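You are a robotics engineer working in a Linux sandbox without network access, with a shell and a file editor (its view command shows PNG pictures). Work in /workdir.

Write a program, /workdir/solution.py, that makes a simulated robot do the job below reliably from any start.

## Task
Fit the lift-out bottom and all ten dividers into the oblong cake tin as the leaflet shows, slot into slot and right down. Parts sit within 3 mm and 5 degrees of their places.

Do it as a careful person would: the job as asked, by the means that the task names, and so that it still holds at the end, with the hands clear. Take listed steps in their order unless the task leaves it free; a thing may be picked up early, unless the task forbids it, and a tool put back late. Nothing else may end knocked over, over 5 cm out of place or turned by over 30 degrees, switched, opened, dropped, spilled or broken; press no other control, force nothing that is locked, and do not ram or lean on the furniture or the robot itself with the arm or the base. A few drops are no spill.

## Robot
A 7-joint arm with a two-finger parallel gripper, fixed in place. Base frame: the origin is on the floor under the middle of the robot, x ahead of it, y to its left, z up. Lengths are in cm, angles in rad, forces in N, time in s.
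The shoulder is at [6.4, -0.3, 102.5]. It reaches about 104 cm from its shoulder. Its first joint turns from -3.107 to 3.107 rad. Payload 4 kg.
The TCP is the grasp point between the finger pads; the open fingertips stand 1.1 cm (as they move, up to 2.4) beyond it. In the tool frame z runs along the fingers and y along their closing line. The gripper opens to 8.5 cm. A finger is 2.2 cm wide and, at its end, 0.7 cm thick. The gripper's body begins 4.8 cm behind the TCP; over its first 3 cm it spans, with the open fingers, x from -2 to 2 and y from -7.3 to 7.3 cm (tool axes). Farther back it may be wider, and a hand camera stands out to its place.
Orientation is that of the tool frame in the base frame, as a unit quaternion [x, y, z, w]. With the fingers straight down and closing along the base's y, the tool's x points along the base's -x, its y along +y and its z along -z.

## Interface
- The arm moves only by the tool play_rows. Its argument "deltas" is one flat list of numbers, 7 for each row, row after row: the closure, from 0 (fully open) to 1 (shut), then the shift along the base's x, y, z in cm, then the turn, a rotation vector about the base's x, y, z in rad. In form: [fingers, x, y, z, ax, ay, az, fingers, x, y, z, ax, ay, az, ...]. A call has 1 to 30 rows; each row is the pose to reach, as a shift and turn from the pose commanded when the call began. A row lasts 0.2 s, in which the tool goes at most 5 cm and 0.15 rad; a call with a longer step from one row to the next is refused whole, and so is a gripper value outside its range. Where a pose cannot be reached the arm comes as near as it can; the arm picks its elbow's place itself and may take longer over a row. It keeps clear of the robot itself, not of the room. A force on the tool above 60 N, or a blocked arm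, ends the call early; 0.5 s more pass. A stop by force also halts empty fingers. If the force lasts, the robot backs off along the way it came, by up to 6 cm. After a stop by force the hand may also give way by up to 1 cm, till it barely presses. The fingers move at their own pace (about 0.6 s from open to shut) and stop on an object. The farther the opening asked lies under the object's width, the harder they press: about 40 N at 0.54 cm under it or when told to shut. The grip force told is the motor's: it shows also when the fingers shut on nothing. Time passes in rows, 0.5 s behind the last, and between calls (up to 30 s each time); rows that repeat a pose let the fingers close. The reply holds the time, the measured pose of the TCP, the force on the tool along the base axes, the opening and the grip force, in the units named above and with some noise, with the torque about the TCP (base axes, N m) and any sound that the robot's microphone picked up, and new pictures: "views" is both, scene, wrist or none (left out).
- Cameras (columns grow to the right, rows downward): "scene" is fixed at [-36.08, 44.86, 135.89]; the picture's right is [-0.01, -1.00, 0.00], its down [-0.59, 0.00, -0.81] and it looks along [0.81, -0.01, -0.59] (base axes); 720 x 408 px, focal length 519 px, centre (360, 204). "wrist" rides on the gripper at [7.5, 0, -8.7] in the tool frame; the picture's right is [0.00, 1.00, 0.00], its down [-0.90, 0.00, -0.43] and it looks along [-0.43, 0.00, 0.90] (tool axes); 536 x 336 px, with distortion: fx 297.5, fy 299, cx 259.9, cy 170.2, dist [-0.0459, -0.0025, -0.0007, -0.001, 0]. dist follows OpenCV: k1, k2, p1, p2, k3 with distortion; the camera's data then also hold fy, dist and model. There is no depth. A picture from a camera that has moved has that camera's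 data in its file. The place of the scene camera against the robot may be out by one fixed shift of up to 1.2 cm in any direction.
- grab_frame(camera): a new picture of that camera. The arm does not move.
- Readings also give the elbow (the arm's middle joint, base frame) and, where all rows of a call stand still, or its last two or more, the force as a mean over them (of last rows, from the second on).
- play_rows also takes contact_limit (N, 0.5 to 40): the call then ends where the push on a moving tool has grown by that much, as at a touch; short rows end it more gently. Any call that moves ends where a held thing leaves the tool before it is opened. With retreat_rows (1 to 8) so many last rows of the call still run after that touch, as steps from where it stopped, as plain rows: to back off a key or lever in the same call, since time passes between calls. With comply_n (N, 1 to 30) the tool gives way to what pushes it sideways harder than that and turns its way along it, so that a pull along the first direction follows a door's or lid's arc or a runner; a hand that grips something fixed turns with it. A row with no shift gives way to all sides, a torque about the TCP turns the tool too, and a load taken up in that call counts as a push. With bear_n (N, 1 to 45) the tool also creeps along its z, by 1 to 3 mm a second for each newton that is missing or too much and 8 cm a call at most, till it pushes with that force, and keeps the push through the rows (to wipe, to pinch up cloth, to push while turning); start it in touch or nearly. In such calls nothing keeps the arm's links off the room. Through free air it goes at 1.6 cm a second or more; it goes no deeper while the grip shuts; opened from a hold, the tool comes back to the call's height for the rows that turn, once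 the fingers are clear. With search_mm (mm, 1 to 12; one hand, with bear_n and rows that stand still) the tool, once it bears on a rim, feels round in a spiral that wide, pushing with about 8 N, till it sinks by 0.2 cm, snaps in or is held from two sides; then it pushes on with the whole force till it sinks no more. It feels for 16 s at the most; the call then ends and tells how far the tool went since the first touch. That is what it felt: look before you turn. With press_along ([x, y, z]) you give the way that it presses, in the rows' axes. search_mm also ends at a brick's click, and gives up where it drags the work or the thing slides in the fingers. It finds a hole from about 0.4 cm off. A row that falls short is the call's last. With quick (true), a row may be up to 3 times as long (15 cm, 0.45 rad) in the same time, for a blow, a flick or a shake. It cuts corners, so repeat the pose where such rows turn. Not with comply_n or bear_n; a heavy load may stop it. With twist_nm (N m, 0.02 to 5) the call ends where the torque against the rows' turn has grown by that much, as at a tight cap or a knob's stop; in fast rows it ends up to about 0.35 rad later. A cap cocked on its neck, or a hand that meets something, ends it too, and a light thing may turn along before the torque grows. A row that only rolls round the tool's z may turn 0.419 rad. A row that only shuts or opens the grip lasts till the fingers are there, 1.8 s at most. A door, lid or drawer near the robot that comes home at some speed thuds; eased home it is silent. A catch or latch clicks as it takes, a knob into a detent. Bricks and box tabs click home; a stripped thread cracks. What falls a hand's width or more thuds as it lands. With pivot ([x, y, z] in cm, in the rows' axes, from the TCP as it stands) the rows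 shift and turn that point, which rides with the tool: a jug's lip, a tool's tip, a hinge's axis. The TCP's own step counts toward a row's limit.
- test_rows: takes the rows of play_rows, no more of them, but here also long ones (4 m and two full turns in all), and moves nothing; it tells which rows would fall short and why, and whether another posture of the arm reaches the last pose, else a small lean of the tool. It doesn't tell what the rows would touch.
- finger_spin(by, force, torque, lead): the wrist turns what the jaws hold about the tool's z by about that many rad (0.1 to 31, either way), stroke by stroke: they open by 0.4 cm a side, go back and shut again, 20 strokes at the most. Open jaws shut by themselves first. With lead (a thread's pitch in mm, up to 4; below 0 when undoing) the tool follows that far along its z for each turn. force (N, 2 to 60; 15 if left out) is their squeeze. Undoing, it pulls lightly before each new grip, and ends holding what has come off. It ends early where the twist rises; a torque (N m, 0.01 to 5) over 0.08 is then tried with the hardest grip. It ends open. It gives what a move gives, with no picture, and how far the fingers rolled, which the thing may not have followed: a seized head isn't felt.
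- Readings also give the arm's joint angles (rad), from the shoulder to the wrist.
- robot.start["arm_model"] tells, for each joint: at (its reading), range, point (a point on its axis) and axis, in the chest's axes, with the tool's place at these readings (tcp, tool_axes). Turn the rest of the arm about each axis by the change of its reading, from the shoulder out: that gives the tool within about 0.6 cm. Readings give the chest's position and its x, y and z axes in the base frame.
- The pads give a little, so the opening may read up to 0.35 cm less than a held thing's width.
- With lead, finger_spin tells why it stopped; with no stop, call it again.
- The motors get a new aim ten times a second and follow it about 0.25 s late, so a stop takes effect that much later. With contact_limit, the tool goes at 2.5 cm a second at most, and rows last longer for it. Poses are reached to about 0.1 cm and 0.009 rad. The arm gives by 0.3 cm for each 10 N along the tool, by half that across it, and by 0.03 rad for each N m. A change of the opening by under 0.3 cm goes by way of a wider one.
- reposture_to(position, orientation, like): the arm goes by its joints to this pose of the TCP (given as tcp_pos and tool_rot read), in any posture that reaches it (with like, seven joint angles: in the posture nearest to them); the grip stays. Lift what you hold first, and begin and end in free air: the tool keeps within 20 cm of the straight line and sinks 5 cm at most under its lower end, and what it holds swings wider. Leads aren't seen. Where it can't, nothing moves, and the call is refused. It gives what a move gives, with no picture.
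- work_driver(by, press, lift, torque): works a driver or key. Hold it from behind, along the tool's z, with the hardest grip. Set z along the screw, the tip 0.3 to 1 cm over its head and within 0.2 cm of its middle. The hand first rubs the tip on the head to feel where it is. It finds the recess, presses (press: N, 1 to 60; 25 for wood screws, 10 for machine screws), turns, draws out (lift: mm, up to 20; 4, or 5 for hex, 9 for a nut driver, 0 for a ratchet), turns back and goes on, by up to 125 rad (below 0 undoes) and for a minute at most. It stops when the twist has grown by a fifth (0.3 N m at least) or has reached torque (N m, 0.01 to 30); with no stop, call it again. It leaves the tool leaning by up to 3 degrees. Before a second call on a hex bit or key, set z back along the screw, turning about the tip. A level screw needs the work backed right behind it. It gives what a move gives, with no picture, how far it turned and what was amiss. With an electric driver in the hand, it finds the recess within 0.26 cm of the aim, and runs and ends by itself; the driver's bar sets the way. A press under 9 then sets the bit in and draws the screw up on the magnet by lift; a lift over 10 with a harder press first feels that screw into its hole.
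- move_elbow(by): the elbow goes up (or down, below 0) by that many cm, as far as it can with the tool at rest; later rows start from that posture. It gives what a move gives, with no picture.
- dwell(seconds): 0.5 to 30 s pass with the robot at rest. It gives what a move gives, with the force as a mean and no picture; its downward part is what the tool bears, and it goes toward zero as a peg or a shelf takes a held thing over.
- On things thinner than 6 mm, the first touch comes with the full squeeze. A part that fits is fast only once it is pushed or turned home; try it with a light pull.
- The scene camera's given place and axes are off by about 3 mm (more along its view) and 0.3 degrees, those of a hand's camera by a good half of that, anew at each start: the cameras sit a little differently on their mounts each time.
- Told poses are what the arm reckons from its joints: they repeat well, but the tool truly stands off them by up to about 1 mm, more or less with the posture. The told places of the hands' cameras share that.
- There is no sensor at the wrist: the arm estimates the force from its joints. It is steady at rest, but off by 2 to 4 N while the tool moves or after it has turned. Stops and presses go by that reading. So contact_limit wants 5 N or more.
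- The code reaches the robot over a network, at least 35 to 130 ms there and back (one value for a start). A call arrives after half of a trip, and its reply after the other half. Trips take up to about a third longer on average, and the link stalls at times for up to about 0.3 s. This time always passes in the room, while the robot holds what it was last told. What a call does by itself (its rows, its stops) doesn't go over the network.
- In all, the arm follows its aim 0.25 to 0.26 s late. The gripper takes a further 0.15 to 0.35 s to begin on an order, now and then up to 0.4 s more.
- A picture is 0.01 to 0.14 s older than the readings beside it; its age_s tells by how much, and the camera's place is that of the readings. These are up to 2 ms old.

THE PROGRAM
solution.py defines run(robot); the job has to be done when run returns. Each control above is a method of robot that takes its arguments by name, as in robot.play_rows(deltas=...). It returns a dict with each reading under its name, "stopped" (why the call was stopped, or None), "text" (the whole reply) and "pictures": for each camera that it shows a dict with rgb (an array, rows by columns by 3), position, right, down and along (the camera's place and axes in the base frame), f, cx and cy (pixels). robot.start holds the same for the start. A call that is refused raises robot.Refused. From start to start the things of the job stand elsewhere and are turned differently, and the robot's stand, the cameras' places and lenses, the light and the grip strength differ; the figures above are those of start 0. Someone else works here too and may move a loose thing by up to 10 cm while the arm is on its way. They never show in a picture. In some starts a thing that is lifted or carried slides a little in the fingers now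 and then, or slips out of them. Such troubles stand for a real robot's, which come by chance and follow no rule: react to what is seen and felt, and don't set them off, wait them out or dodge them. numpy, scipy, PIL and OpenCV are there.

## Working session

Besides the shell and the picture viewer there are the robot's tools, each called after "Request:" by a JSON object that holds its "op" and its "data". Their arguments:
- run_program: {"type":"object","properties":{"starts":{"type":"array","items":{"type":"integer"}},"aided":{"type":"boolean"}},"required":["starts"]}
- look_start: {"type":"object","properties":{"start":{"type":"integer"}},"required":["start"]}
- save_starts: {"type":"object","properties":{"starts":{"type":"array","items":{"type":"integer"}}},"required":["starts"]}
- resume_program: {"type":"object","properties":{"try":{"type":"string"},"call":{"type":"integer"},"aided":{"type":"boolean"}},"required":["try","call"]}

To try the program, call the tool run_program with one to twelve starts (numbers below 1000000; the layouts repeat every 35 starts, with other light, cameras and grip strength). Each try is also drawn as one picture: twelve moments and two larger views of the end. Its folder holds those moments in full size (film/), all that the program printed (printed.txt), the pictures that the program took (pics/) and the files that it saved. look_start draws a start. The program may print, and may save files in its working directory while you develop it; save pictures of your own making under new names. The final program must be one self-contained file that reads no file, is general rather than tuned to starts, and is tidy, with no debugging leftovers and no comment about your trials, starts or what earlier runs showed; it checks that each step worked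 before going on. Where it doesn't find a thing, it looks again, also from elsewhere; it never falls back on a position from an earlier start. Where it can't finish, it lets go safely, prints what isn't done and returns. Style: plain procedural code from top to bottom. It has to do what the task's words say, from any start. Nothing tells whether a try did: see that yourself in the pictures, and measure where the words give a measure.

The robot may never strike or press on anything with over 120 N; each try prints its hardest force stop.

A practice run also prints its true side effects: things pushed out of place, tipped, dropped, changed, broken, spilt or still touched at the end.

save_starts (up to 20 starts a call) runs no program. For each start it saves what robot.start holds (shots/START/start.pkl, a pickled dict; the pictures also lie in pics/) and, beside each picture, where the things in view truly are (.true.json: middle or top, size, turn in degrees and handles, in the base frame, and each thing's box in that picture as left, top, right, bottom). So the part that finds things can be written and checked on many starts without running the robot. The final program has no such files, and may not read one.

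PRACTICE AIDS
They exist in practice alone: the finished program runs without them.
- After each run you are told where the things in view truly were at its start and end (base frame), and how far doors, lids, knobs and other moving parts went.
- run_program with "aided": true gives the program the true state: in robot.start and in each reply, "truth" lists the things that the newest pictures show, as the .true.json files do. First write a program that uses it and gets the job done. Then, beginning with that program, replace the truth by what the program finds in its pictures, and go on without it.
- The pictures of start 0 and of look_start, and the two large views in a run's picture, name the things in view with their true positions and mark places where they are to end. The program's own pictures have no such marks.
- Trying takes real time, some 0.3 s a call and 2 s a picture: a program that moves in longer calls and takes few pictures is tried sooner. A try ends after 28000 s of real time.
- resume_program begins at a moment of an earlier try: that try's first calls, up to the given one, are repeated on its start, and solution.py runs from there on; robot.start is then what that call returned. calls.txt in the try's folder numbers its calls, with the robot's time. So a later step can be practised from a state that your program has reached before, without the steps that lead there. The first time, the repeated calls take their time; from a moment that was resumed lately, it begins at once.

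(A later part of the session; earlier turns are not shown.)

```bash
cd /workdir
echo 27; sed -n '1,48p' runs/013_start27/log.txt | cut -c1-150 | tail -36; echo 10; grep -v '^    \.' runs/013_start10/log.txt; sed -n '16,40p' runs/013_start10/log.txt | cut -c1-150
```

```text
27
TIN [-2.98  8.19 78.54  0.25] agree 0.98 mount [-0.29  0.11 -0.01  0.11 -0.17  0.00]
    . 10 37.8 [ -2.97  -2.17 109.95] e [-0.04 -0.06  0.01] [-2  1  1] F [ 2 -1  1] op 8.52 
    . 11 40.9 [ -3.33 -10.07  93.98] e [-0.03  0.05  0.04] [-2  1  1] F [2 0 0] op 8.52 
  locate 80 [ -2.99 -10.22  79.94   0.14] score 0.95 agree 0.96
    . 12 42.7 [ 10.90 -10.33  84.99] e [ 0.04 -0.01 -0.05] [-2 -2  1] F [2 0 1] op 1.68 
    . 13 45.9 [ 10.81 -10.33  79.06] e [-0.05 -0.01  0.02] [2 4 1] F [-1  0  0] op 1.68 
    . 14 48.2 [ 10.83 -10.29  79.05] e [-0.02  0.04  0.01] [ 4  4 -1] F [ 0 -1 -1] op 0.2 
  take [ 10.86 -10.18  79.94   0.14] [-0.01 -0.02  0.00] call 14 ff 22.6
    . 15 50.8 [ 10.87 -10.31  87.57] e [0.01 0.03 0.01] [-3 -3  1] F [-1  1 -5] op 0.2 
    . 16 54.1 [11.17  7.67 87.93] e [ 0.04 -0.02  0.01] [ 4  0 -3] F [ 0 -1 -5] op 0.2 
    . 17 56.5 [11.12  7.71 85.59] e [ 0.00  0.02 -0.03] [2 0 6] F [ 0  2 -2] op 0.2 
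    . 18 57.4 [11.08  7.70 85.52] e [-0.06  0.02  0.00] [4 1 1] F [-1 -1 -5] op 0.2 
    . 19 58.8 [11.12  8.04 84.69] e [-0.01  0.04 -0.05] [-1  1  1] F [ 1  0 -2] op 0.2 
    . 20 60.1 [10.57  8.06 84.30] e [-0.01  0.02 -0.05] [1 1 4] F [ 1  1 -4] op 0.2 
    . 21 62.0 [10.68  8.13 82.83] e [ 0.00  0.03 -0.03] [0 3 2] F [ 1  0 -4] op 0.2 
    . 22 63.9 [10.70  8.05 81.35] e [-0.05 -0.05  0.04] [ 0 -1  2] F [ 1 -1 -3] op 0.2 
  bottom lowered True call 22
    . 23 65.9 [10.68  8.06 81.32] e [-0.07 -0.03  0.01] [ 0 -1  2] F [0 1 0] op 1.2 
    . 24 67.6 [10.68  8.08 87.31] e [-0.03  0.00 -0.01] [0 0 1] F [-3  0 -1] op 1.2 
    . 25 69.6 [-2.95  8.01 93.55] e [0.03 0.01 0.04] [-3  6  1] F [0 0 0] op 8.52 
  locate 48 [-2.82  8.04 80.24  0.52] score 0.96 agree 0.91
    . 26 72.0 [-23.33  -0.21  92.13] e [ 0.01 -0.01 -0.01] [-2 -4 -4] F [0 1 0] op 8.52 
  locate 64 [-21.35  -0.16  78.14   0.20] score 0.81 agree 0.98
    . 27 73.7 [-21.41  -0.12  84.52] e [-0.06  0.04 -0.02] [-2  1  0] F [-1  2 -1] op 1.76 
    . 28 76.8 [-21.29  -0.12  78.53] e [ 0.06  0.03 -0.01] [-2  1  0] F [-1 -2  2] op 1.76 
    . 29 77.8 [-21.30  -0.12  78.56] e [0.05 0.04 0.02] [-2  1  0] F [-1 -3  2] op 1.76 
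    . 30 78.7 [-21.39  -0.19  78.55] e [-0.04 -0.04  0.01] [-2  1  0] F [ 0 -2  2] op 1.76 
    . 31 80.5 [-21.38  -0.20  78.55] e [-0.03 -0.04  0.01] [6 4 0] F [ 1 -2  1] op 0.2 
  take [-21.35  -0.16  78.14   0.20] [-0.04 -0.01 -0.00] call 31 ff 22.6
    . 32 81.8 [-21.30  -0.19  80.50] e [ 0.04 -0.00 -0.05] [-3  0  0] F [ 1 -1  1] op 0.2 
    . 33 83.6 [-21.30  -0.17  86.55] e [0.04 0.03 0.00] [-3  0  0] F [ 1 -3  1] op 0.2 
    . 34 86.7 [-2.88 11.81 86.55] e [ 0.02 -0.01  0.00] [0 7 1] F [ 0 -1 -3] op 0.2 
  HELD (array([-0.14, -0.15, -0.00]), 0.0, 5) bottom [-2.83  8.24 77.40] -45.0 seen [-2.82  8.04 80.24  0.52]
    . 36 90.1 [-2.88 11.89 81.89] e [ 0.01  0.03 -0.06] [ 1 -6  0] F [1 0 0] op 0.2 
    . 37 96.7 [-2.95 11.90 80.46] e [-0.05  0.02  0.01] [0 0 1] F [ 1 -1  1] op 0.2 
    . 38 98.6 [-2.95 11.91 79.05] e [-0.05  0.03  0.15] [5 3 1] F [-1 -1 -1] op 0.2 
10
STAND 2 56.5
  board [-0.94 -0.29 73.00 -0.00] 0.53
  locate 76 [-2.92  8.28 78.52  0.14] score 0.73 agree 0.75
  press 0.16 call 6
TIN [-2.88  8.11 78.68  0.06] agree 0.88 mount [-0.15 -0.05 -0.12 -0.33 -0.05 -0.00]
  locate 80 [ -2.90 -10.18  80.08   0.02] score 0.95 agree 0.90
  take [ 10.95 -10.17  80.08   0.02] [-0.00  0.02  0.00] call 14 ff 14.7
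  bottom lowered False call 23
  bottom lowered False call 30
  locate 48 None score 0.03 agree 0.09
  locate 48 None score 0.09 agree 0.44
  locate 80 None score 0.52 agree 0.50
  locate 80 None score 0.52 agree 0.47
  locate 80 None score 0.52 agree 0.47
  locate 80 None score 0.51 agree 0.49
  locate 80 None score 0.52 agree 0.50
  locate 80 None score 0.52 agree 0.49
  locate 80 None score 0.52 agree 0.47
  locate 80 None score 0.52 agree 0.50
  locate 80 None score 0.52 agree 0.49
  locate 80 None score 0.51 agree 0.50
  locate 80 None score 0.52 agree 0.46
  locate 80 None score 0.52 agree 0.50
END cpu 15 [('li', 77.7, 5), ('lo', 76.2, 0), ('sh', 76.2, 0)]
  locate 80 [ -2.90 -10.18  80.08   0.02] score 0.95 agree 0.90
    . 12 42.4 [ 10.92 -10.36  85.14] e [-0.03 -0.04 -0.04] [-5  3 -2] F [-1  0  3] op 1.73 
    . 13 45.6 [ 10.98 -10.32  79.16] e [ 0.03 -0.00 -0.02] [ 5 -1 -1] F [ 1 -1 -2] op 1.73 
    . 14 47.9 [ 10.96 -10.33  79.16] e [ 0.01 -0.02 -0.02] [ 5 -1  1] F [-1 -1  0] op 0.2 
  take [ 10.95 -10.17  80.08   0.02] [-0.00  0.02  0.00] call 14 ff 14.7
    . 15 50.5 [ 10.95 -10.33  87.64] e [ 0.01 -0.01 -0.02] [-2 -5  1] F [ 1  0 -3] op 0.2 
    . 16 53.8 [11.24  7.63 88.02] e [0.02 0.07 0.00] [2 2 0] F [ 0 -3 -5] op 0.36 
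    . 17 54.7 [11.24  7.62 88.04] e [0.02 0.05 0.02] [ 2  2 -2] F [ 1 -3 -6] op 0.36 
    . 18 57.1 [11.22  7.54 85.74] e [-0.01 -0.02  0.02] [ 1  5 -1] F [0 2 0] op 0.2 
    . 19 58.1 [11.24  7.52 85.61] e [-0.00 -0.03 -0.01] [-7 -5 -3] F [ 0 -3 -4] op 0.32 
    . 20 59.5 [11.25  7.78 84.84] e [ 0.02 -0.10 -0.00] [0 2 0] F [-1  3 -4] op 0.36 
    . 21 60.9 [10.63  7.90 84.40] e [-0.05 -0.02 -0.05] [2 0 3] F [ 1  0 -3] op 0.36 
    . 22 62.2 [10.75  8.00 84.26] e [-0.03  0.02  1.30] [ 10 -10   5] F [ 0 -1 -1] op 0.36 stopped in row 4: the force on the tool changed by
    . 23 63.8 [11.09  7.44 87.93] e [-0.13 -0.12 -0.09] [-10   3   0] F [-1 -2 -2] op 0.43 
  bottom lowered False call 23
    . 24 64.8 [11.24  7.54 87.99] e [ 0.02 -0.02 -0.03] [ 1  5 -1] F [-2 -1 -4] op 0.43 
    . 25 67.2 [11.22  7.59 85.75] e [-0.01  0.02  0.03] [-3  0 -4] F [ 0  0 -1] op 0.29 
    . 26 68.2 [11.24  7.60 85.67] e [0.01 0.04 0.05] [ 3 -2 -9] F [ 1  0 -2] op 0.36 
    . 27 69.6 [11.21  7.82 84.87] e [-0.02 -0.05  0.03] [ 1  0 -6] F [-1  0 -6] op 0.36 
    . 28 71.0 [10.69  7.94 84.47] e [0.01 0.01 0.02] [ 0 -1 -4] F [ 0  0 -5] op 0.36 
    . 29 72.4 [10.74  7.92 84.27] e [-0.03 -0.06  1.31] [11 -7 -1] F [ 1 -1  0] op 0.36 stopped in row 4: the force on the tool changed by
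    . 30 74.0 [11.09  7.57 87.98] e [-0.13  0.01 -0.04] [-14  -5   1] F [ 0 -2 -2] op 0.43 
  bottom lowered False call 30
    . 31 77.4 [ 11.00 -10.35  87.67] e [ 0.06 -0.03  0.01] [ 0 -1 -4] F [1 1 0] op 0.2 
    . 32 80.7 [ 11.00 -10.24  83.49] e [0.05 0.08 4.33] [ 0 10 -5] F [ 0  1 -3] op 0.2 stopped in row 14: the force on the tool changed b
```

```bash
cd /workdir && echo 17; sed -n '16,75p' runs/013_start17/log.txt | cut -c1-150; for s in 0 24 9; do echo $s; grep -E 'HELD|LEV|SLIP|AFTER|lowered|press' runs/013_start$s/log.txt | sed -E 's/ call [0-9]+//; s/bottom \[.*//; s/\(array\(//' | tr -s ' ' | tr '\n' ';'; echo; done
```

```text
17
  locate 80 [ -3.21 -10.01  79.96   0.25] score 0.96 agree 0.91
    . 12 43.4 [ 10.65 -10.10  85.03] e [ 0.00 -0.01 -0.03] [-2  4  1] F [0 2 0] op 1.68 
    . 13 46.7 [ 10.61 -10.04  79.03] e [-0.04  0.05 -0.03] [-3  2  1] F [ 0 -2  2] op 1.68 
    . 14 47.8 [ 10.61 -10.03  79.06] e [-0.04  0.06  0.00] [-3  2  3] F [ 0 -2  2] op 1.68 
    . 15 48.8 [ 10.58 -10.04  79.07] e [-0.06  0.06  0.01] [ 4 -3  3] F [ 0 -2  0] op 1.68 
    . 16 49.9 [ 10.73 -10.11  79.03] e [ 0.08 -0.01 -0.03] [ 4 -3  3] F [ 0 -2  0] op 1.68 
    . 17 51.8 [ 10.66 -10.14  79.07] e [ 0.01 -0.04  0.01] [-1  1 -1] F [ 1 -1  0] op 0.2 
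  take [10.64 -9.95 79.96  0.25] [-0.02  0.02  0.00] call 17 ff 33.1
    . 18 54.5 [ 10.61 -10.16  87.55] e [-0.04 -0.05  0.02] [-3  1  1] F [ 1 -1 -3] op 0.2 
    . 19 57.7 [10.97  7.86 87.90] e [0.05 0.05 0.01] [ 1 -2 -2] F [ 0 -1 -2] op 0.2 
    . 20 58.8 [10.97  7.84 87.90] e [0.04 0.03 0.01] [-1 -3 -2] F [ 0 -1 -2] op 0.2 
    . 21 61.2 [10.95  7.83 85.54] e [ 0.02  0.02 -0.05] [ 2  5 -3] F [ 0 -1 -3] op 0.2 
    . 22 62.3 [10.93  7.76 85.47] e [-0.01 -0.04 -0.02] [-3  4 -6] F [ 0  0 -3] op 0.2 
    . 23 63.8 [10.89  8.09 84.65] e [-0.05 -0.03 -0.06] [ 1  4 -4] F [ 0  0 -4] op 0.2 
    . 24 65.2 [10.39  8.16 84.27] e [ 0.00 -0.00 -0.05] [ 0  3 -1] F [ 0  0 -3] op 0.2 
    . 25 67.1 [10.44  8.26 82.81] e [-0.04  0.05 -0.02] [-2  1  0] F [-1  0 -3] op 0.2 
    . 26 69.1 [10.54  8.19 81.26] e [-0.01 -0.02 -0.02] [ 1 -2  0] F [ 0  0 -3] op 0.2 
  bottom lowered True call 26
    . 27 71.0 [10.49  8.14 81.25] e [-0.06 -0.07 -0.03] [-1  3  0] F [0 1 0] op 1.2 
    . 28 72.8 [10.49  8.14 87.24] e [-0.02 -0.03 -0.02] [-1  1  0] F [ 0  0 -2] op 1.2 
    . 29 74.9 [-3.22  9.14 93.56] e [-0.04  0.04  0.00] [-1 -2 -2] F [0 1 0] op 8.48 
  locate 48 [-3.17  8.28 80.26  0.52] score 0.95 agree 0.93
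    . 30 77.4 [-23.55  -0.07  92.16] e [-0.02  0.03  0.00] [-1 -2 -2] F [ 1  0 -1] op 8.48 
  locate 64 [-21.53  -0.02  78.16   0.22] score 0.82 agree 1.00
    . 31 79.2 [-21.50  -0.07  84.55] e [ 0.03 -0.05 -0.01] [ 0  4 -1] F [0 1 0] op 1.72 
    . 32 82.5 [-21.49   0.06  78.58] e [0.04 0.08 0.02] [ 0  4 -1] F [ 0 -1  1] op 1.72 
    . 33 83.5 [-21.49   0.06  78.61] e [0.04 0.08 0.05] [ 0  4 -1] F [ 0 -1  0] op 1.72 
    . 34 84.6 [-21.51  -0.05  78.58] e [ 0.02 -0.02  0.02] [ 2 -1 -1] F [ 0 -1  0] op 1.72 
    . 35 86.4 [-21.49  -0.04  78.59] e [ 0.04 -0.02  0.03] [ 1 -3 -1] F [ 1 -1 -1] op 0.2 
  take [-21.53  -0.02  78.16   0.22] [-0.02 -0.02  0.00] call 35 ff 32.6
    . 36 87.9 [-21.60  -0.01  80.51] e [-0.07  0.04 -0.07] [-1 -3 -1] F [ 1 -1 -2] op 0.2 
    . 37 89.8 [-21.56  -0.04  86.64] e [-0.03  0.01  0.06] [-1 -3 -1] F [ 0 -1 -2] op 0.2 
    . 38 93.0 [-3.15 12.13 86.53] e [ 0.03 -0.05 -0.05] [-4  3 -1] F [ 1 -1  3] op 0.2 
  HELD (array([-0.07, -0.01, -0.00]), 0.0, 0) bottom [-3.02  8.29 77.40] -45.0 seen [-3.17  8.28 80.26  0.52]
    . 40 96.5 [-3.17 12.15 81.95] e [ 0.02 -0.03 -0.03] [4 0 3] F [1 1 0] op 0.2 
    . 41 103.2 [-3.20 12.17 80.54] e [-0.02 -0.01  0.06] [2 3 5] F [0 1 0] op 0.2 
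    . 42 104.9 [-3.20 12.18 80.05] e [-0.02  0.00  1.12] [1 5 6] F [ 0 -1  2] op 0.2 stopped in row 6: the force on the tool changed by
  lowered 0.97 call 42
    . 43 107.4 [-3.20 12.17 87.56] e [-0.01 -0.00 -0.02] [-1 -9 -1] F [ 0 -1 -1] op 0.2 
    . 44 109.6 [-3.06 -9.99 87.57] e [ 0.01  0.01 -0.01] [-3 -1 -1] F [1 0 0] op 0.2 
    . 45 111.0 [ -3.07 -10.02  82.07] e [-0.01 -0.02 -0.01] [-1  0 -3] F [-1  0  0] op 0.2 
    . 46 114.8 [-3.06 -9.99 78.58] e [0.00 0.00 1.50] [ 0 -6 -1] F [ 0 -1  2] op 0.2 stopped in row 15: the force on the tool changed b
    . 47 117.0 [-3.08 -9.95 87.59] e [-0.01  0.04  0.01] [ 2 10 -1] F [ 1  0 -2] op 0.2 
  LEVELLED dz 0.00 call 47
    . 48 119.2 [-3.22 12.19 86.49] e [-0.04  0.01 -0.09] [ 0  3 -1] F [2 0 0] op 0.2 
  HELD (array([-0.35,  0.13, -0.10]), 0.0, 1) bottom [-2.81  8.22 77.40] -45.0 seen [-3.17  8.28 80.26  0.52]
    . 50 122.6 [-3.14 12.15 81.96] e [ 0.05 -0.03 -0.02] [ 0  3 -1] F [ 0  0 -1] op 0.2 
    . 51 129.3 [-3.13 12.16 80.58] e [ 0.06 -0.02  0.10] [ 2 10 -1] F [0 1 0] op 0.2 
    . 52 131.1 [-3.13 12.10 80.05] e [ 0.06 -0.08  1.12] [ 2 10 -1] F [-1 -1  1] op 0.2 stopped in row 6: the force on the tool changed by
  lowered 0.97 call 52
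    . 53 133.5 [-3.20 12.24 87.53] e [-0.01  0.07 -0.05] [ 1 -8  8] F [-1 -2 -1] op 0.2 
    . 54 135.7 [ -3.05 -10.01  87.53] e [ 0.02 -0.01 -0.05] [-4 -3 -1] F [0 0 0] op 0.2 
    . 55 137.2 [-3.08 -9.98 82.05] e [-0.01  0.01 -0.03] [-3 -5 -1] F [-1 -1  0] op 0.2 
    . 56 141.0 [-3.09 -9.97 78.56] e [-0.03  0.03  1.48] [ 0 -6 -3] F [ 1 -2  1] op 0.2 stopped in row 16: the force on the tool changed b
    . 57 143.3 [ -3.10 -10.00  87.54] e [-0.03 -0.01 -0.02] [4 4 8] F [ 0 -1 -3] op 0.2 
  LEVELLED dz -0.02 call 57
    . 58 145.5 [-3.39 12.02 86.55] e [-0.01 -0.01 -0.01] [ 0  3 -3] F [ 0 -1 -1] op 0.2 
  HELD (array([-0.44, -0.00, -0.00]), 0.0, 1) bottom [-2.74  8.29 77.40] -45.0 seen [-3.17  8.28 80.26  0.52]
    . 60 148.9 [-3.35 12.14 81.99] e [0.04 0.11 0.03] [0 3 3] F [1 2 0] op 0.2 
    . 61 155.6 [-3.32 12.07 80.55] e [0.07 0.04 0.09] [0 9 6] F [ 0 -1  0] op 0.2 
0
 press 0.15; bottom lowered True; HELD [-0.13, -0.08, 0.10]), 0.0, 0) ; lowered 0.02; press -0.02; HELD [ 0.06, -0.07, 0.20]), 0.0, 0) ; lowered -0.13; press -0.01; HELD [ 0.05, 0.01, -0.00]), 0.0, 0) ; lowered 1.00; LEVELLED dz 0.02; HELD [-0.30, -0.06, -0.00]), 0.0, 0) ; lowered 0.97; LEVELLED dz -0.01; HELD [-0.24, -0.05, -0.00]), 0.0, 0) ; lowered 0.99; LEVELLED dz 0.02; HELD [-0.29, 0.00, -0.00]), 0.0, 0) ; lowered -0.02; press -0.59; HELD [-0.09, 0.01, 0.60]), 0.0, 0) ; lowered -0.24; press -0.03; HELD [ 0.03, 0.05, -0.00]), 0.0, 0) ; lowered 0.00; press -0.03; HELD [-0.07, -0.10, -0.10]), 0.0, 0) ; lowered 0.00; press -0.05; HELD [-0.11, -0.04, 0.10]), 0.0, 1) ; lowered 0.02; press -0.02; HELD [-0.07, -0.04, -0.10]), 0.0, 1) ; lowered 0.05; press -0.03; HELD [-0.11, 0.03, 0.10]), 0.0, 1) ; lowered 0.02; press -0.05; HELD [-0.07, 0.04, -0.10]), 0.0, 0) ; lowered -0.01; press -0.04; HELD [-0.11,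 0.11, -0.00]), 0.0, 0) ; lowered 0.02; press -0.01;
24
 press -0.23; bottom lowered True; HELD [-0.04, -0.01, -0.00]), 0.0, 0) ; lowered -0.00; press -0.03; HELD [-0.08, -0.07, -0.10]), 0.0, 0) ; lowered 0.02; press -0.01; HELD [-0.09, 0.01, -0.00]), 0.0, 0) ; lowered 0.99; LEVELLED dz -0.02; HELD [-0.30, -0.06, -0.00]), 0.0, 1) ; lowered 0.99; LEVELLED dz 0.02; HELD [-0.32, 0.02, -0.00]), 0.0, 0) ; lowered 0.98; LEVELLED dz 0.02; HELD [-0.29, 0.00, -0.10]), 0.0, 0) ; lowered -0.02; press -0.59; HELD [-0.02, -0.06, 0.50]), 0.0, 0) ; lowered 0.41; press 0.88; HELD [ 0.19, 0.01, -0.00]), 0.0, 4) ; lowered 0.90; LEVELLED dz -0.05; HELD [ 0.12, 0.08, -0.00]), 0.0, 0) ; lowered -0.02; press -0.04; HELD [-0.11, 0.04, 0.10]), 0.0, 0) ; lowered -0.02; press -0.03; HELD [-0.07, 0.01, -0.00]), 0.0, 0) ; lowered 0.00; press -0.03; HELD [-0.11, -0.08, -0.00]), 0.0, 0) ; lowered -0.02; press -0.03; HELD [-0.07, 0.06, -0.00]), 0.0, 0) ; lowered 0.01; press -0.04; HELD [-0.18, 0.08, 0.10]), 0.0, 0) ; lowered -0.01; press -0.04; HELD [-0.14, 0.06, -0.00]), 0.0, 0) ; lowered -0.04; press -0.02; HELD [-0.11, 0.07, -0.00]), 0.0, 0) ; lowered 0.01; press -0.02;
9
 press -0.11; bottom lowered True; HELD [ 0.27, 0.13, -0.10]), 0.0, 0) ; lowered 1.01; LEVELLED dz 0.02; HELD [ 0.48, 0.06, -0.00]), 0.0, 0) ; lowered 0.02; press -0.02; HELD [ 0.03, 0.00, -0.00]), 0.0, 1) ; lowered 0.01; press -0.02; HELD [ 0.10, 0.01, -0.00]), 0.0, 0) ; lowered 0.99; LEVELLED dz 0.02; HELD [ 0.39, 0.01, -0.00]), 0.0, 0) ; lowered -0.00; press -0.01; HELD [ 0.03, -0.06, -0.00]), 0.0, 0) ; lowered -0.03; press -0.01; HELD [ 0.07, -0.07, -0.30]), 0.0, 4) ; lowered 0.18; press -0.03; HELD [-0.04, -0.06, -0.00]), -1.0, 0) ; lowered -0.01; press -0.00; HELD [-0.07, -0.12, -0.00]), 0.0, 0) ; lowered -0.02; press -0.01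; HELD [ 0.04, -0.08, -0.00]), 0.0, 0) ; lowered -0.00; press -0.02; HELD [ 0.07, -0.08, -0.10]), 0.0, 0) ; lowered 0.00; press -0.04; HELD [ 0.04, -0.18, -0.30]), 0.0, 3) ; lowered 0.18; press -0.01;
```

```bash
cd /workdir && wc core.py
```

```text
  632  3435 26822 core.py
```

```bash
cd /workdir && sed -n 1,420p core.py
```

```text
"""Fit the lift-out bottom and the ten dividers into the oblong cake tin.

Lengths are in cm, angles in rad, poses are 4 x 4 matrices with z up. The tin's
pose is the middle of its rim, with x towards the rack of short dividers and y
away from the robot. The bottom's pose lies between the tops of its end walls.
A sheet's pose is the middle of its top edge, with x towards the hand camera.
"""
import itertools
from types import SimpleNamespace

import cv2
import numpy as np
from numpy.linalg import inv, norm
from scipy.optimize import least_squares
from scipy.spatial.transform import Rotation

QUARTER = np.pi / 2

# The robot.
SHOULDER = np.array([6.0, 0.0, 102.5])
WRIST_TO_TCP = 30.95
WRIST_REACH = 73.2
FINGERTIP = 2.4                   # beyond the TCP, with the fingers shut
OPEN, NARROW, LOOSE, SHUT = 0.0, 0.8, 0.86, 1.0
TOUCH = 8.0                       # N

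# The kit.
TIN_DEPTH = 4.1
TIN_ON_BOARD = (-3.0, 8.3, 4.4)
WALL_HEIGHT = 5.8
WALL_X = 13.85
WALL_SLOTS = 3.9 * np.arange(1, -2, -1)
LONG_SLOTS = 3.5 * np.arange(-3, 4)
DIVIDER_UNDER_WALL = 1.6
CARRY = 7.5                       # a divider is carried this high over its seat
SEATED = 0.22                     # a part that stands higher is not right down


class Unfinished(Exception):
    """The job cannot go on."""


class Slipped(Exception):
    """The fingers are empty although they should hold a part."""


# ---------------------------------------------------------------- poses

def shift(x=0.0, y=0.0, z=0.0):
    pose = np.eye(4)
    pose[:3, 3] = x, y, z
    return pose


def turn(x=0.0, y=0.0, z=0.0):
    pose = np.eye(4)
    pose[:3, :3] = Rotation.from_rotvec([x, y, z]).as_matrix()
    return pose


def place(pose, points):
    return points @ pose[:3, :3].T + pose[:3, 3]


def between(start, goal):
    """The shift and the rotation vector that lead from one pose to another."""
    rotation = Rotation.from_matrix(goal[:3, :3] @ start[:3, :3].T)
    return np.r_[goal[:3, 3] - start[:3, 3], rotation.as_rotvec()]


def advance(pose, step):
    moved = turn(*step[3:]) @ pose
    moved[:3, 3] = pose[:3, 3] + step[:3]
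    return moved


def offset(pose, other):
    """Where the other pose lies, in the axes of the first."""
    return between(np.eye(4), inv(pose) @ other)


def raised(pose, height):
    return shift(z=height) @ pose


# ---------------------------------------------------------------- models

def edge_marks(start, end, count):
    """Marks (a point, the way to the dark side) on a level edge that is bright on its left."""
    start, end = np.array(start, float), np.array(end, float)
    dark = np.cross(end - start, [0, 0, 1]) / norm(end - start)
    return [(start + (end - start) * (k + 0.5) / count, dark) for k in range(count)]


def patch_marks(x0, x1, y0, y1, z, counts):
    """Marks on the four sides (-y, +x, +y, -x) of a bright rectangle."""
    corners = [(x0, y0, z), (x1, y0, z), (x1, y1, z), (x0, y1, z), (x0, y0, z)]
    return [mark for k in range(4) for mark in edge_marks(corners[k], corners[k + 1], counts[k])]


def lands(half_length, slots):
    """The stretches of a top edge between the mouths of its slots."""
    mouths = [slot + side for slot in sorted(slots) for side in (-0.35, 0.35)]
    return np.reshape([-half_length, *mouths, half_length], (-1, 2))


RIM_MARKS = np.array(patch_marks(-14.5, 14.5, -8.35, 8.35, 0, (24, 14, 24, 14)))
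WALL_MARKS = np.array([mark for a, b in lands(7.55, WALL_SLOTS)
                       for mark in patch_marks(WALL_X - 0.1, WALL_X + 0.1, a, b, 0, (1, 4, 1, 0))
                       + patch_marks(-WALL_X - 0.1, -WALL_X + 0.1, a, b, 0, (1, 0, 1, 4))])
PLATE_MARKS = np.array(patch_marks(-13, 13, -7.8, 7.8, 0.2 - WALL_HEIGHT, (16, 0, 16, 0)))
BOTTOM_MARKS = np.concatenate([WALL_MARKS, PLATE_MARKS])

LONG = SimpleNamespace(
    name="long divider",
    marks=np.array([mark for a, b in lands(13.75, LONG_SLOTS)
                    for mark in patch_marks(a, b, -0.1, 0.1, 0, (3, 1, 3, 1))]),
    racks=[shift(x, 0, 4) @ turn(z=QUARTER) for x in (-21.4, -25.6, -29.8)],
    seats=[shift(0, y, -DIVIDER_UNDER_WALL) @ turn(z=2 * QUARTER) for y in WALL_SLOTS],
    entry=2.0, standoff=14.0)
SHORT = SimpleNamespace(
    name="short divider",
    marks=np.array(patch_marks(-7.72, 7.72, -0.1, 0.1, 0, (12, 1, 12, 1))),
    racks=[shift(23.5, y, 4) for y in 4.5 * np.arange(-3, 4)],
    seats=[shift(x, 0, -DIVIDER_UNDER_WALL) @ turn(z=QUARTER) for x in LONG_SLOTS],
    entry=3.9, standoff=14.0)


def board_pattern(x, y):
    """How green the board looks from above: table and rack bars below 0, bare metal 0."""
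    def box(mid_x, mid_y, half_x, half_y):
        return (abs(x - mid_x) < half_x) & (abs(y - mid_y) < half_y)

    pattern = np.where(box(0, 0, 32, 18), 1.0, -0.7)
    pattern[box(-3, 8.3, 14.3, 8.2) | box(-3, -10, 14, 7.8)] = 0
    pattern[box(-25.6, 9, 5.5, 1) | box(-25.6, -9, 5.5, 1)] = -0.3
    pattern[box(17.5, 0, 1, 15) | box(29.5, 0, 1, 15)] = -0.3
    used = box(0, 0, 35, 21)
    pattern = (pattern - pattern[used].mean()) * used
    return (pattern / np.sum(pattern ** 2)).astype(np.float32)


# ---------------------------------------------------------------- seeing

def camera_pose(picture):
    camera = shift(*picture["position"])
    camera[:3, :3] = np.transpose([picture["right"], picture["down"], picture["along"]])
    return camera


def sample(picture, image, points):
    """The image's values at points given in the camera's axes; NaN where it does not see them."""
    x, y = points[..., 0] / points[..., 2], points[..., 1] / points[..., 2]
    k1, k2, p1, p2, k3 = picture.get("dist", np.zeros(5))
    r2 = x * x + y * y
    scale = 1 + r2 * (k1 + r2 * (k2 + r2 * k3))
    col = picture["f"] * (x * scale + 2 * p1 * x * y + p2 * (r2 + 2 * x * x)) + picture["cx"] - 0.5
    row = (picture.get("fy", picture["f"]) * (y * scale + 2 * p2 * x * y + p1 * (r2 + 2 * y * y))
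           + picture["cy"] - 0.5)
    col[(points[..., 2] <= 0) | (r2 > 2)] = -9
    return cv2.remap(image, col.astype(np.float32), row.astype(np.float32), cv2.INTER_LINEAR,
                     borderValue=np.nan)


def match_board(picture):
    """The board's rough pose from its colours in one picture, and how well they match."""
    red, green, blue = cv2.split(cv2.GaussianBlur(picture["rgb"].astype(np.float32), (0, 0), 1.5))
    greenness = (green - red) / (red + green + blue + 30)
    greenness = np.clip((greenness - np.median(greenness)) / 0.08, -1, 1)
    x, y = np.meshgrid(*[np.arange(-42, 42.1, 1.5)] * 2)
    patterns = {yaw: board_pattern(x * np.cos(yaw) + y * np.sin(yaw), y * np.cos(yaw) - x * np.sin(yaw))
                for yaw in np.radians(np.arange(-180, 180, 3))}
    x, y = np.meshgrid(*[np.arange(-120, 120.1, 1.5)] * 2)
    best, board = -1.0, None
    for z in np.arange(58.0, 98.0, 3.0):
        points = place(inv(camera_pose(picture)), np.dstack([x, y, np.full_like(x, z)]))
        plan = np.nan_to_num(sample(picture, greenness, points))
        for yaw, pattern in patterns.items():
            faces_robot = y * np.cos(yaw) - x * np.sin(yaw) > 0
            score = cv2.filter2D(plan, -1, pattern, borderType=cv2.BORDER_CONSTANT) * faces_robot
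            at = np.unravel_index(score.argmax(), score.shape)
            if score[at] > best:
                # The pattern is seen at about the height of the things on the board.
                best, board = score[at], shift(x[at], y[at], z - 3) @ turn(z=yaw)
    return board, best


def hand_view(picture, tool):
    """A hand camera picture as its blue channel, in which metal is bright, less the open fingers."""
    blue = cv2.GaussianBlur(picture["rgb"][..., 2].astype(np.float32), (0, 0), 0.6)
    finger = np.array([(100, 245), (100, 212), (135, 212), (280, 320), (280, 340), (120, 340)])
    for side in (-1, 1):
        cv2.fillPoly(blue, [(finger * [side, 1] + [picture["cx"], 0]).astype(np.int32)], np.nan)
    return SimpleNamespace(picture=picture, blue=blue, tool=tool,
                           camera=inv(tool) @ camera_pose(picture))


def into_camera(view, mount):
    """Takes the base frame into the camera's axes; mount is the camera's error on the hand."""
    return inv(view.tool @ mount @ view.camera)


def search(view, mount, pose, marks, spans, step):
    """The pose within spans (x, y, z, yaw) at which most marks lie on an edge, and their share."""
    steps = step * np.array([1, 1, 2, 1 / np.abs(marks[:, 0]).max()])
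    *axes, yaws = [size * np.arange(-int(span / size), int(span / size) + 1)
                   for span, size in zip(spans, steps)]
    slides = np.array(list(itertools.product(*axes)))
    seen = into_camera(view, mount) @ pose
    best, found = -2.0, pose
    for yaw in yaws:
        sides = [place(turn(z=yaw), marks[:, 0] + side * marks[:, 1]) for side in (-step, step)]
        light, dark = [sample(view.picture, view.blue, place(seen, slides[:, None] + points))
                       for points in sides]
        score = np.nan_to_num(np.clip(5 * (light - dark) / (light + dark + 20), -1, 1)).mean(axis=1)
        if score.max() > best:
            best, found = score.max(), pose @ shift(*slides[score.argmax()]) @ turn(z=yaw)
    return found, best


def sight_edges(view, mount, pose, marks, reach):
    """For the marks with an edge within reach: the plane through it and the camera, and its distance."""
    seen = into_camera(view, mount) @ pose
    across = np.arange(-reach - 0.08, reach + 0.09, 0.02)
    level = sample(view.picture, view.blue, place(seen, marks[:, :1] + marks[:, 1:] * across[:, None]))
    visible = np.isfinite(level).all(axis=1)
    marks, level = marks[visible], level[visible]
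    fall = level[:, :-8] - level[:, 8:]
    near_peak = abs(np.arange(fall.shape[1]) - fall.argmax(axis=1)[:, None]) < 6
    weight = np.clip(fall - 0.7 * fall.max(axis=1, keepdims=True), 0, None) * near_peak + 1e-9
    distance = weight @ across[4:-4] / weight.sum(axis=1)
    planes = np.cross(place(seen, marks[:, 0] + marks[:, 1] * distance[:, None]),
                      np.cross(marks[:, 1], [0, 0, 1]) @ seen[:3, :3].T)
    planes /= norm(planes, axis=1, keepdims=True)
    clear = fall.max(axis=1) > 0.1 * (level.mean(axis=1) + 10)
    return SimpleNamespace(points=marks[clear, 0], planes=planes[clear], distance=distance[clear],
                           visible=visible.sum())


def refine(views, mount, pose, marks, play, mount_play=(0,) * 6):
    """Fit a pose, and the mount if given play, to the edges; also the share of marks that agree."""
    play = np.r_[play, mount_play]
    free = play > 0

    def unpack(values):
        change = np.zeros(12)
        change[free] = values * play[free]
        return (pose @ advance(np.eye(4), change[:6]), mount @ advance(np.eye(4), change[6:]))

    def misses(values, sights):
        part, camera = unpack(values)
        gaps = [np.sum(place(into_camera(view, camera) @ part, sight.points) * sight.planes, axis=1)
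                for view, sight in zip(views, sights)]
        return np.concatenate([0.3 * values, np.concatenate(gaps) / 0.04])

    values = np.zeros(free.sum())
    for reach in (0.4, 0.26, 0.2, 0.2):
        part, camera = unpack(values)
        sights = [sight_edges(view, camera, part, marks, reach) for view in views]
        values = least_squares(misses, values, args=(sights,), loss="cauchy").x
    agree = sum(np.sum(abs(sight.distance) < 0.1) for sight in sights)
    visible = max(sum(sight.visible for sight in sights), len(marks) / 2)
    return *unpack(values), agree / visible


LEVEL = (1, 1, 0, 0, 0, 0.05)
ANY_HEIGHT = (1, 1, 1, 0, 0, 0.05)
ANY_POSE = (1, 1, 1, 0.05, 0.05, 0.05)


def locate(job, view, guess, marks, spans, step, play):
    """A thing's pose near the guess, or None if the view does not show it there."""
    pose, score = search(view, job.mount, guess, marks, spans, step)
    pose, _, agree = refine([view], job.mount, pose, marks, play)
    return pose if score > 0.45 and agree > 0.6 else None


# ---------------------------------------------------------------- moving

def note_reading(job, reading):
    job.reading = reading
    job.tool = shift(*reading["tcp_pos"])
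    job.tool[:3, :3] = Rotation.from_quat(reading["tool_rot"]).as_matrix()


def move(job, goal, fingers, stride=4.0, rests=1, sway=np.zeros(3), **options):
    """One straight move, swaying to and fro if asked. The arm's aim is tracked from the readings."""
    step = between(job.aim, goal)
    count = int(max(norm(step[:3]) / stride, norm(step[3:]) / 0.14)) + 1
    count = min(count, 30 - rests)
    rows = np.outer(np.minimum(np.arange(1, count + rests + 1) / count, 1), step)
    rows[:count - 1, :3] += np.outer(np.sin(np.arange(1, count) * np.pi / 3), sway)
    rows = np.c_[np.full(len(rows), fingers), rows]
    note_reading(job, job.robot.play_rows(deltas=rows.ravel().tolist(), **options))
    if job.reading["stopped"]:
        job.aim = job.tool
    elif "contact_limit" in options:
        job.aim = goal
    else:
        job.aim = advance(goal, 0.6 * between(goal, job.tool))
    if job.holding and fingers == SHUT and job.reading["opening"] < 0.08:
        job.holding = False
        raise Slipped


def travel(job, goal, fingers, **options):
    """A move through free air, checked for having arrived."""
    for _ in range(2):
        move(job, goal, fingers, **options)
        if norm(between(job.tool, goal)[:3]) < 1.0:
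            return
    raise Unfinished(f"the arm did not get where it should ({job.reading['stopped']})")


def trim(job, goal, fingers):
    """Take out what friction in the joints leaves of an error."""
    for _ in range(3):
        error = offset(goal, job.tool)
        if norm(error[:2]) < 0.06 and abs(error[5]) < 0.0045:
            return
        move(job, goal, fingers)


def feel(job, goal, fingers, stride=0.4):
    """Go slowly, until something is touched; returns how far above the goal the tool ended."""
    move(job, goal, fingers, stride=stride, contact_limit=TOUCH)
    return job.tool[2, 3] - goal[2, 3]


def stretch(tool):
    return norm(tool[:3, 3] - WRIST_TO_TCP * tool[:3, 2] - SHOULDER)


def lean_into_reach(pivot, hold, axis, spare=0.0):
    """The tool's pose pivot @ hold, leaned about the axis through the pivot as little as needed."""
    for angle in np.arange(0, 0.6, 0.002):
        tool = min((advance(pivot, np.r_[0, 0, 0, axis * side]) @ hold for side in (angle, -angle)),
                   key=stretch)
        if stretch(tool) < WRIST_REACH - spare:
            return tool
    raise Unfinished("a part is out of reach")


def point_at(spot, standoff, spare):
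    """The tool pointing down at a spot, with the camera on the side of the spot's x axis."""
    axis = np.cross(spot[:3, 3] - SHOULDER, [0, 0, 1])
    return lean_into_reach(spot, shift(z=standoff) @ turn(x=np.pi), axis / norm(axis), spare)


def look_at(job, spot, standoff):
    travel(job, point_at(spot, standoff, 1.5), OPEN, rests=3, views="wrist")
    return hand_view(job.reading["pictures"]["wrist"], job.tool)


def press_on(job, spot, above, below):
    """Press the shut fingertips down at a spot; returns how far above it they met something."""
    tool = point_at(spot, FINGERTIP, 0.8)
    travel(job, raised(tool, above), SHUT, rests=3)
    height = feel(job, raised(tool, -below), SHUT, stride=0.35) - below
    lowest_corner = 1.1 * abs(tool[2, 0]) + 0.35 * abs(tool[2, 1])
    travel(job, raised(tool, above + 3), SHUT, stride=2.0)
    return height - lowest_corner


def pinch(along, depth, tilt):
    """The tool's pose on a sheet, with the fingertips' middle at a depth under its top edge."""
    return shift(along, 0, -depth) @ turn(x=np.pi) @ turn(y=tilt) @ shift(z=-FINGERTIP)


def on_sheet(sheet, hold, pivot_depth):
    """The tool's pose that holds a sheet there, rolled with it a little if the reach is short."""
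    return lean_into_reach(sheet @ shift(z=-pivot_depth), shift(z=pivot_depth) @ hold, sheet[:3, 0])


def take(job, sheet, hold):
    """Pinch a standing sheet; returns the hold as it came out, or None if nothing was caught."""
    goal = on_sheet(sheet, hold, 3.3)
    above = on_sheet(raised(sheet, 6), hold, 3.3)
    travel(job, above, NARROW)
    if feel(job, goal, NARROW, stride=0.5) < 0.3:
        trim(job, goal, NARROW)
        error = offset(goal, job.tool)
        move(job, goal, SHUT, rests=5)
        if 0.08 < job.reading["opening"] < 0.4:
            job.holding = True
            return hold @ shift(error[0], 0, error[2]) @ turn(y=error[4])
        move(job, goal, NARROW, rests=4)
    travel(job, above, NARROW, stride=1.0)
    return None


def let_go(job, rise):
    move(job, job.aim, LOOSE, rests=4)
    job.holding = False
    travel(job, raised(job.aim, rise), LOOSE, stride=1.5)


# ---------------------------------------------------------------- the tin

def approach(job, goal):
    """Go to a pose by the joints, into a posture that leaves the wrist room to turn both ways."""
    bearing = np.arctan2(*(goal[:3, 3] - SHOULDER)[[1, 0]])
    wrist = (np.arctan2(goal[1, 0], goal[0, 0]) - bearing + np.pi) % (2 * np.pi) - np.pi
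    try:
        note_reading(job, job.robot.reposture_to(
            position=goal[:3, 3].tolist(),
            orientation=Rotation.from_matrix(goal[:3, :3]).as_quat().tolist(),
            like=[bearing, 0.5, 0.0, 1.0, 0.0, 1.5, wrist]))
        job.aim = job.tool
    except job.robot.Refused:
        travel(job, goal, OPEN)


def find_tin(job):
    """Find the board in the scene picture, then the tin in the hand camera's."""
    picture = job.robot.start["pictures"]["scene"]
    for swing, standoff in ((0.5, 32), (-1.0, 38), (0.5, 27), (0.0, 35)):
        board, score = match_board(picture)
        if score > 0.22:
            tin = board @ shift(*TIN_ON_BOARD)
```

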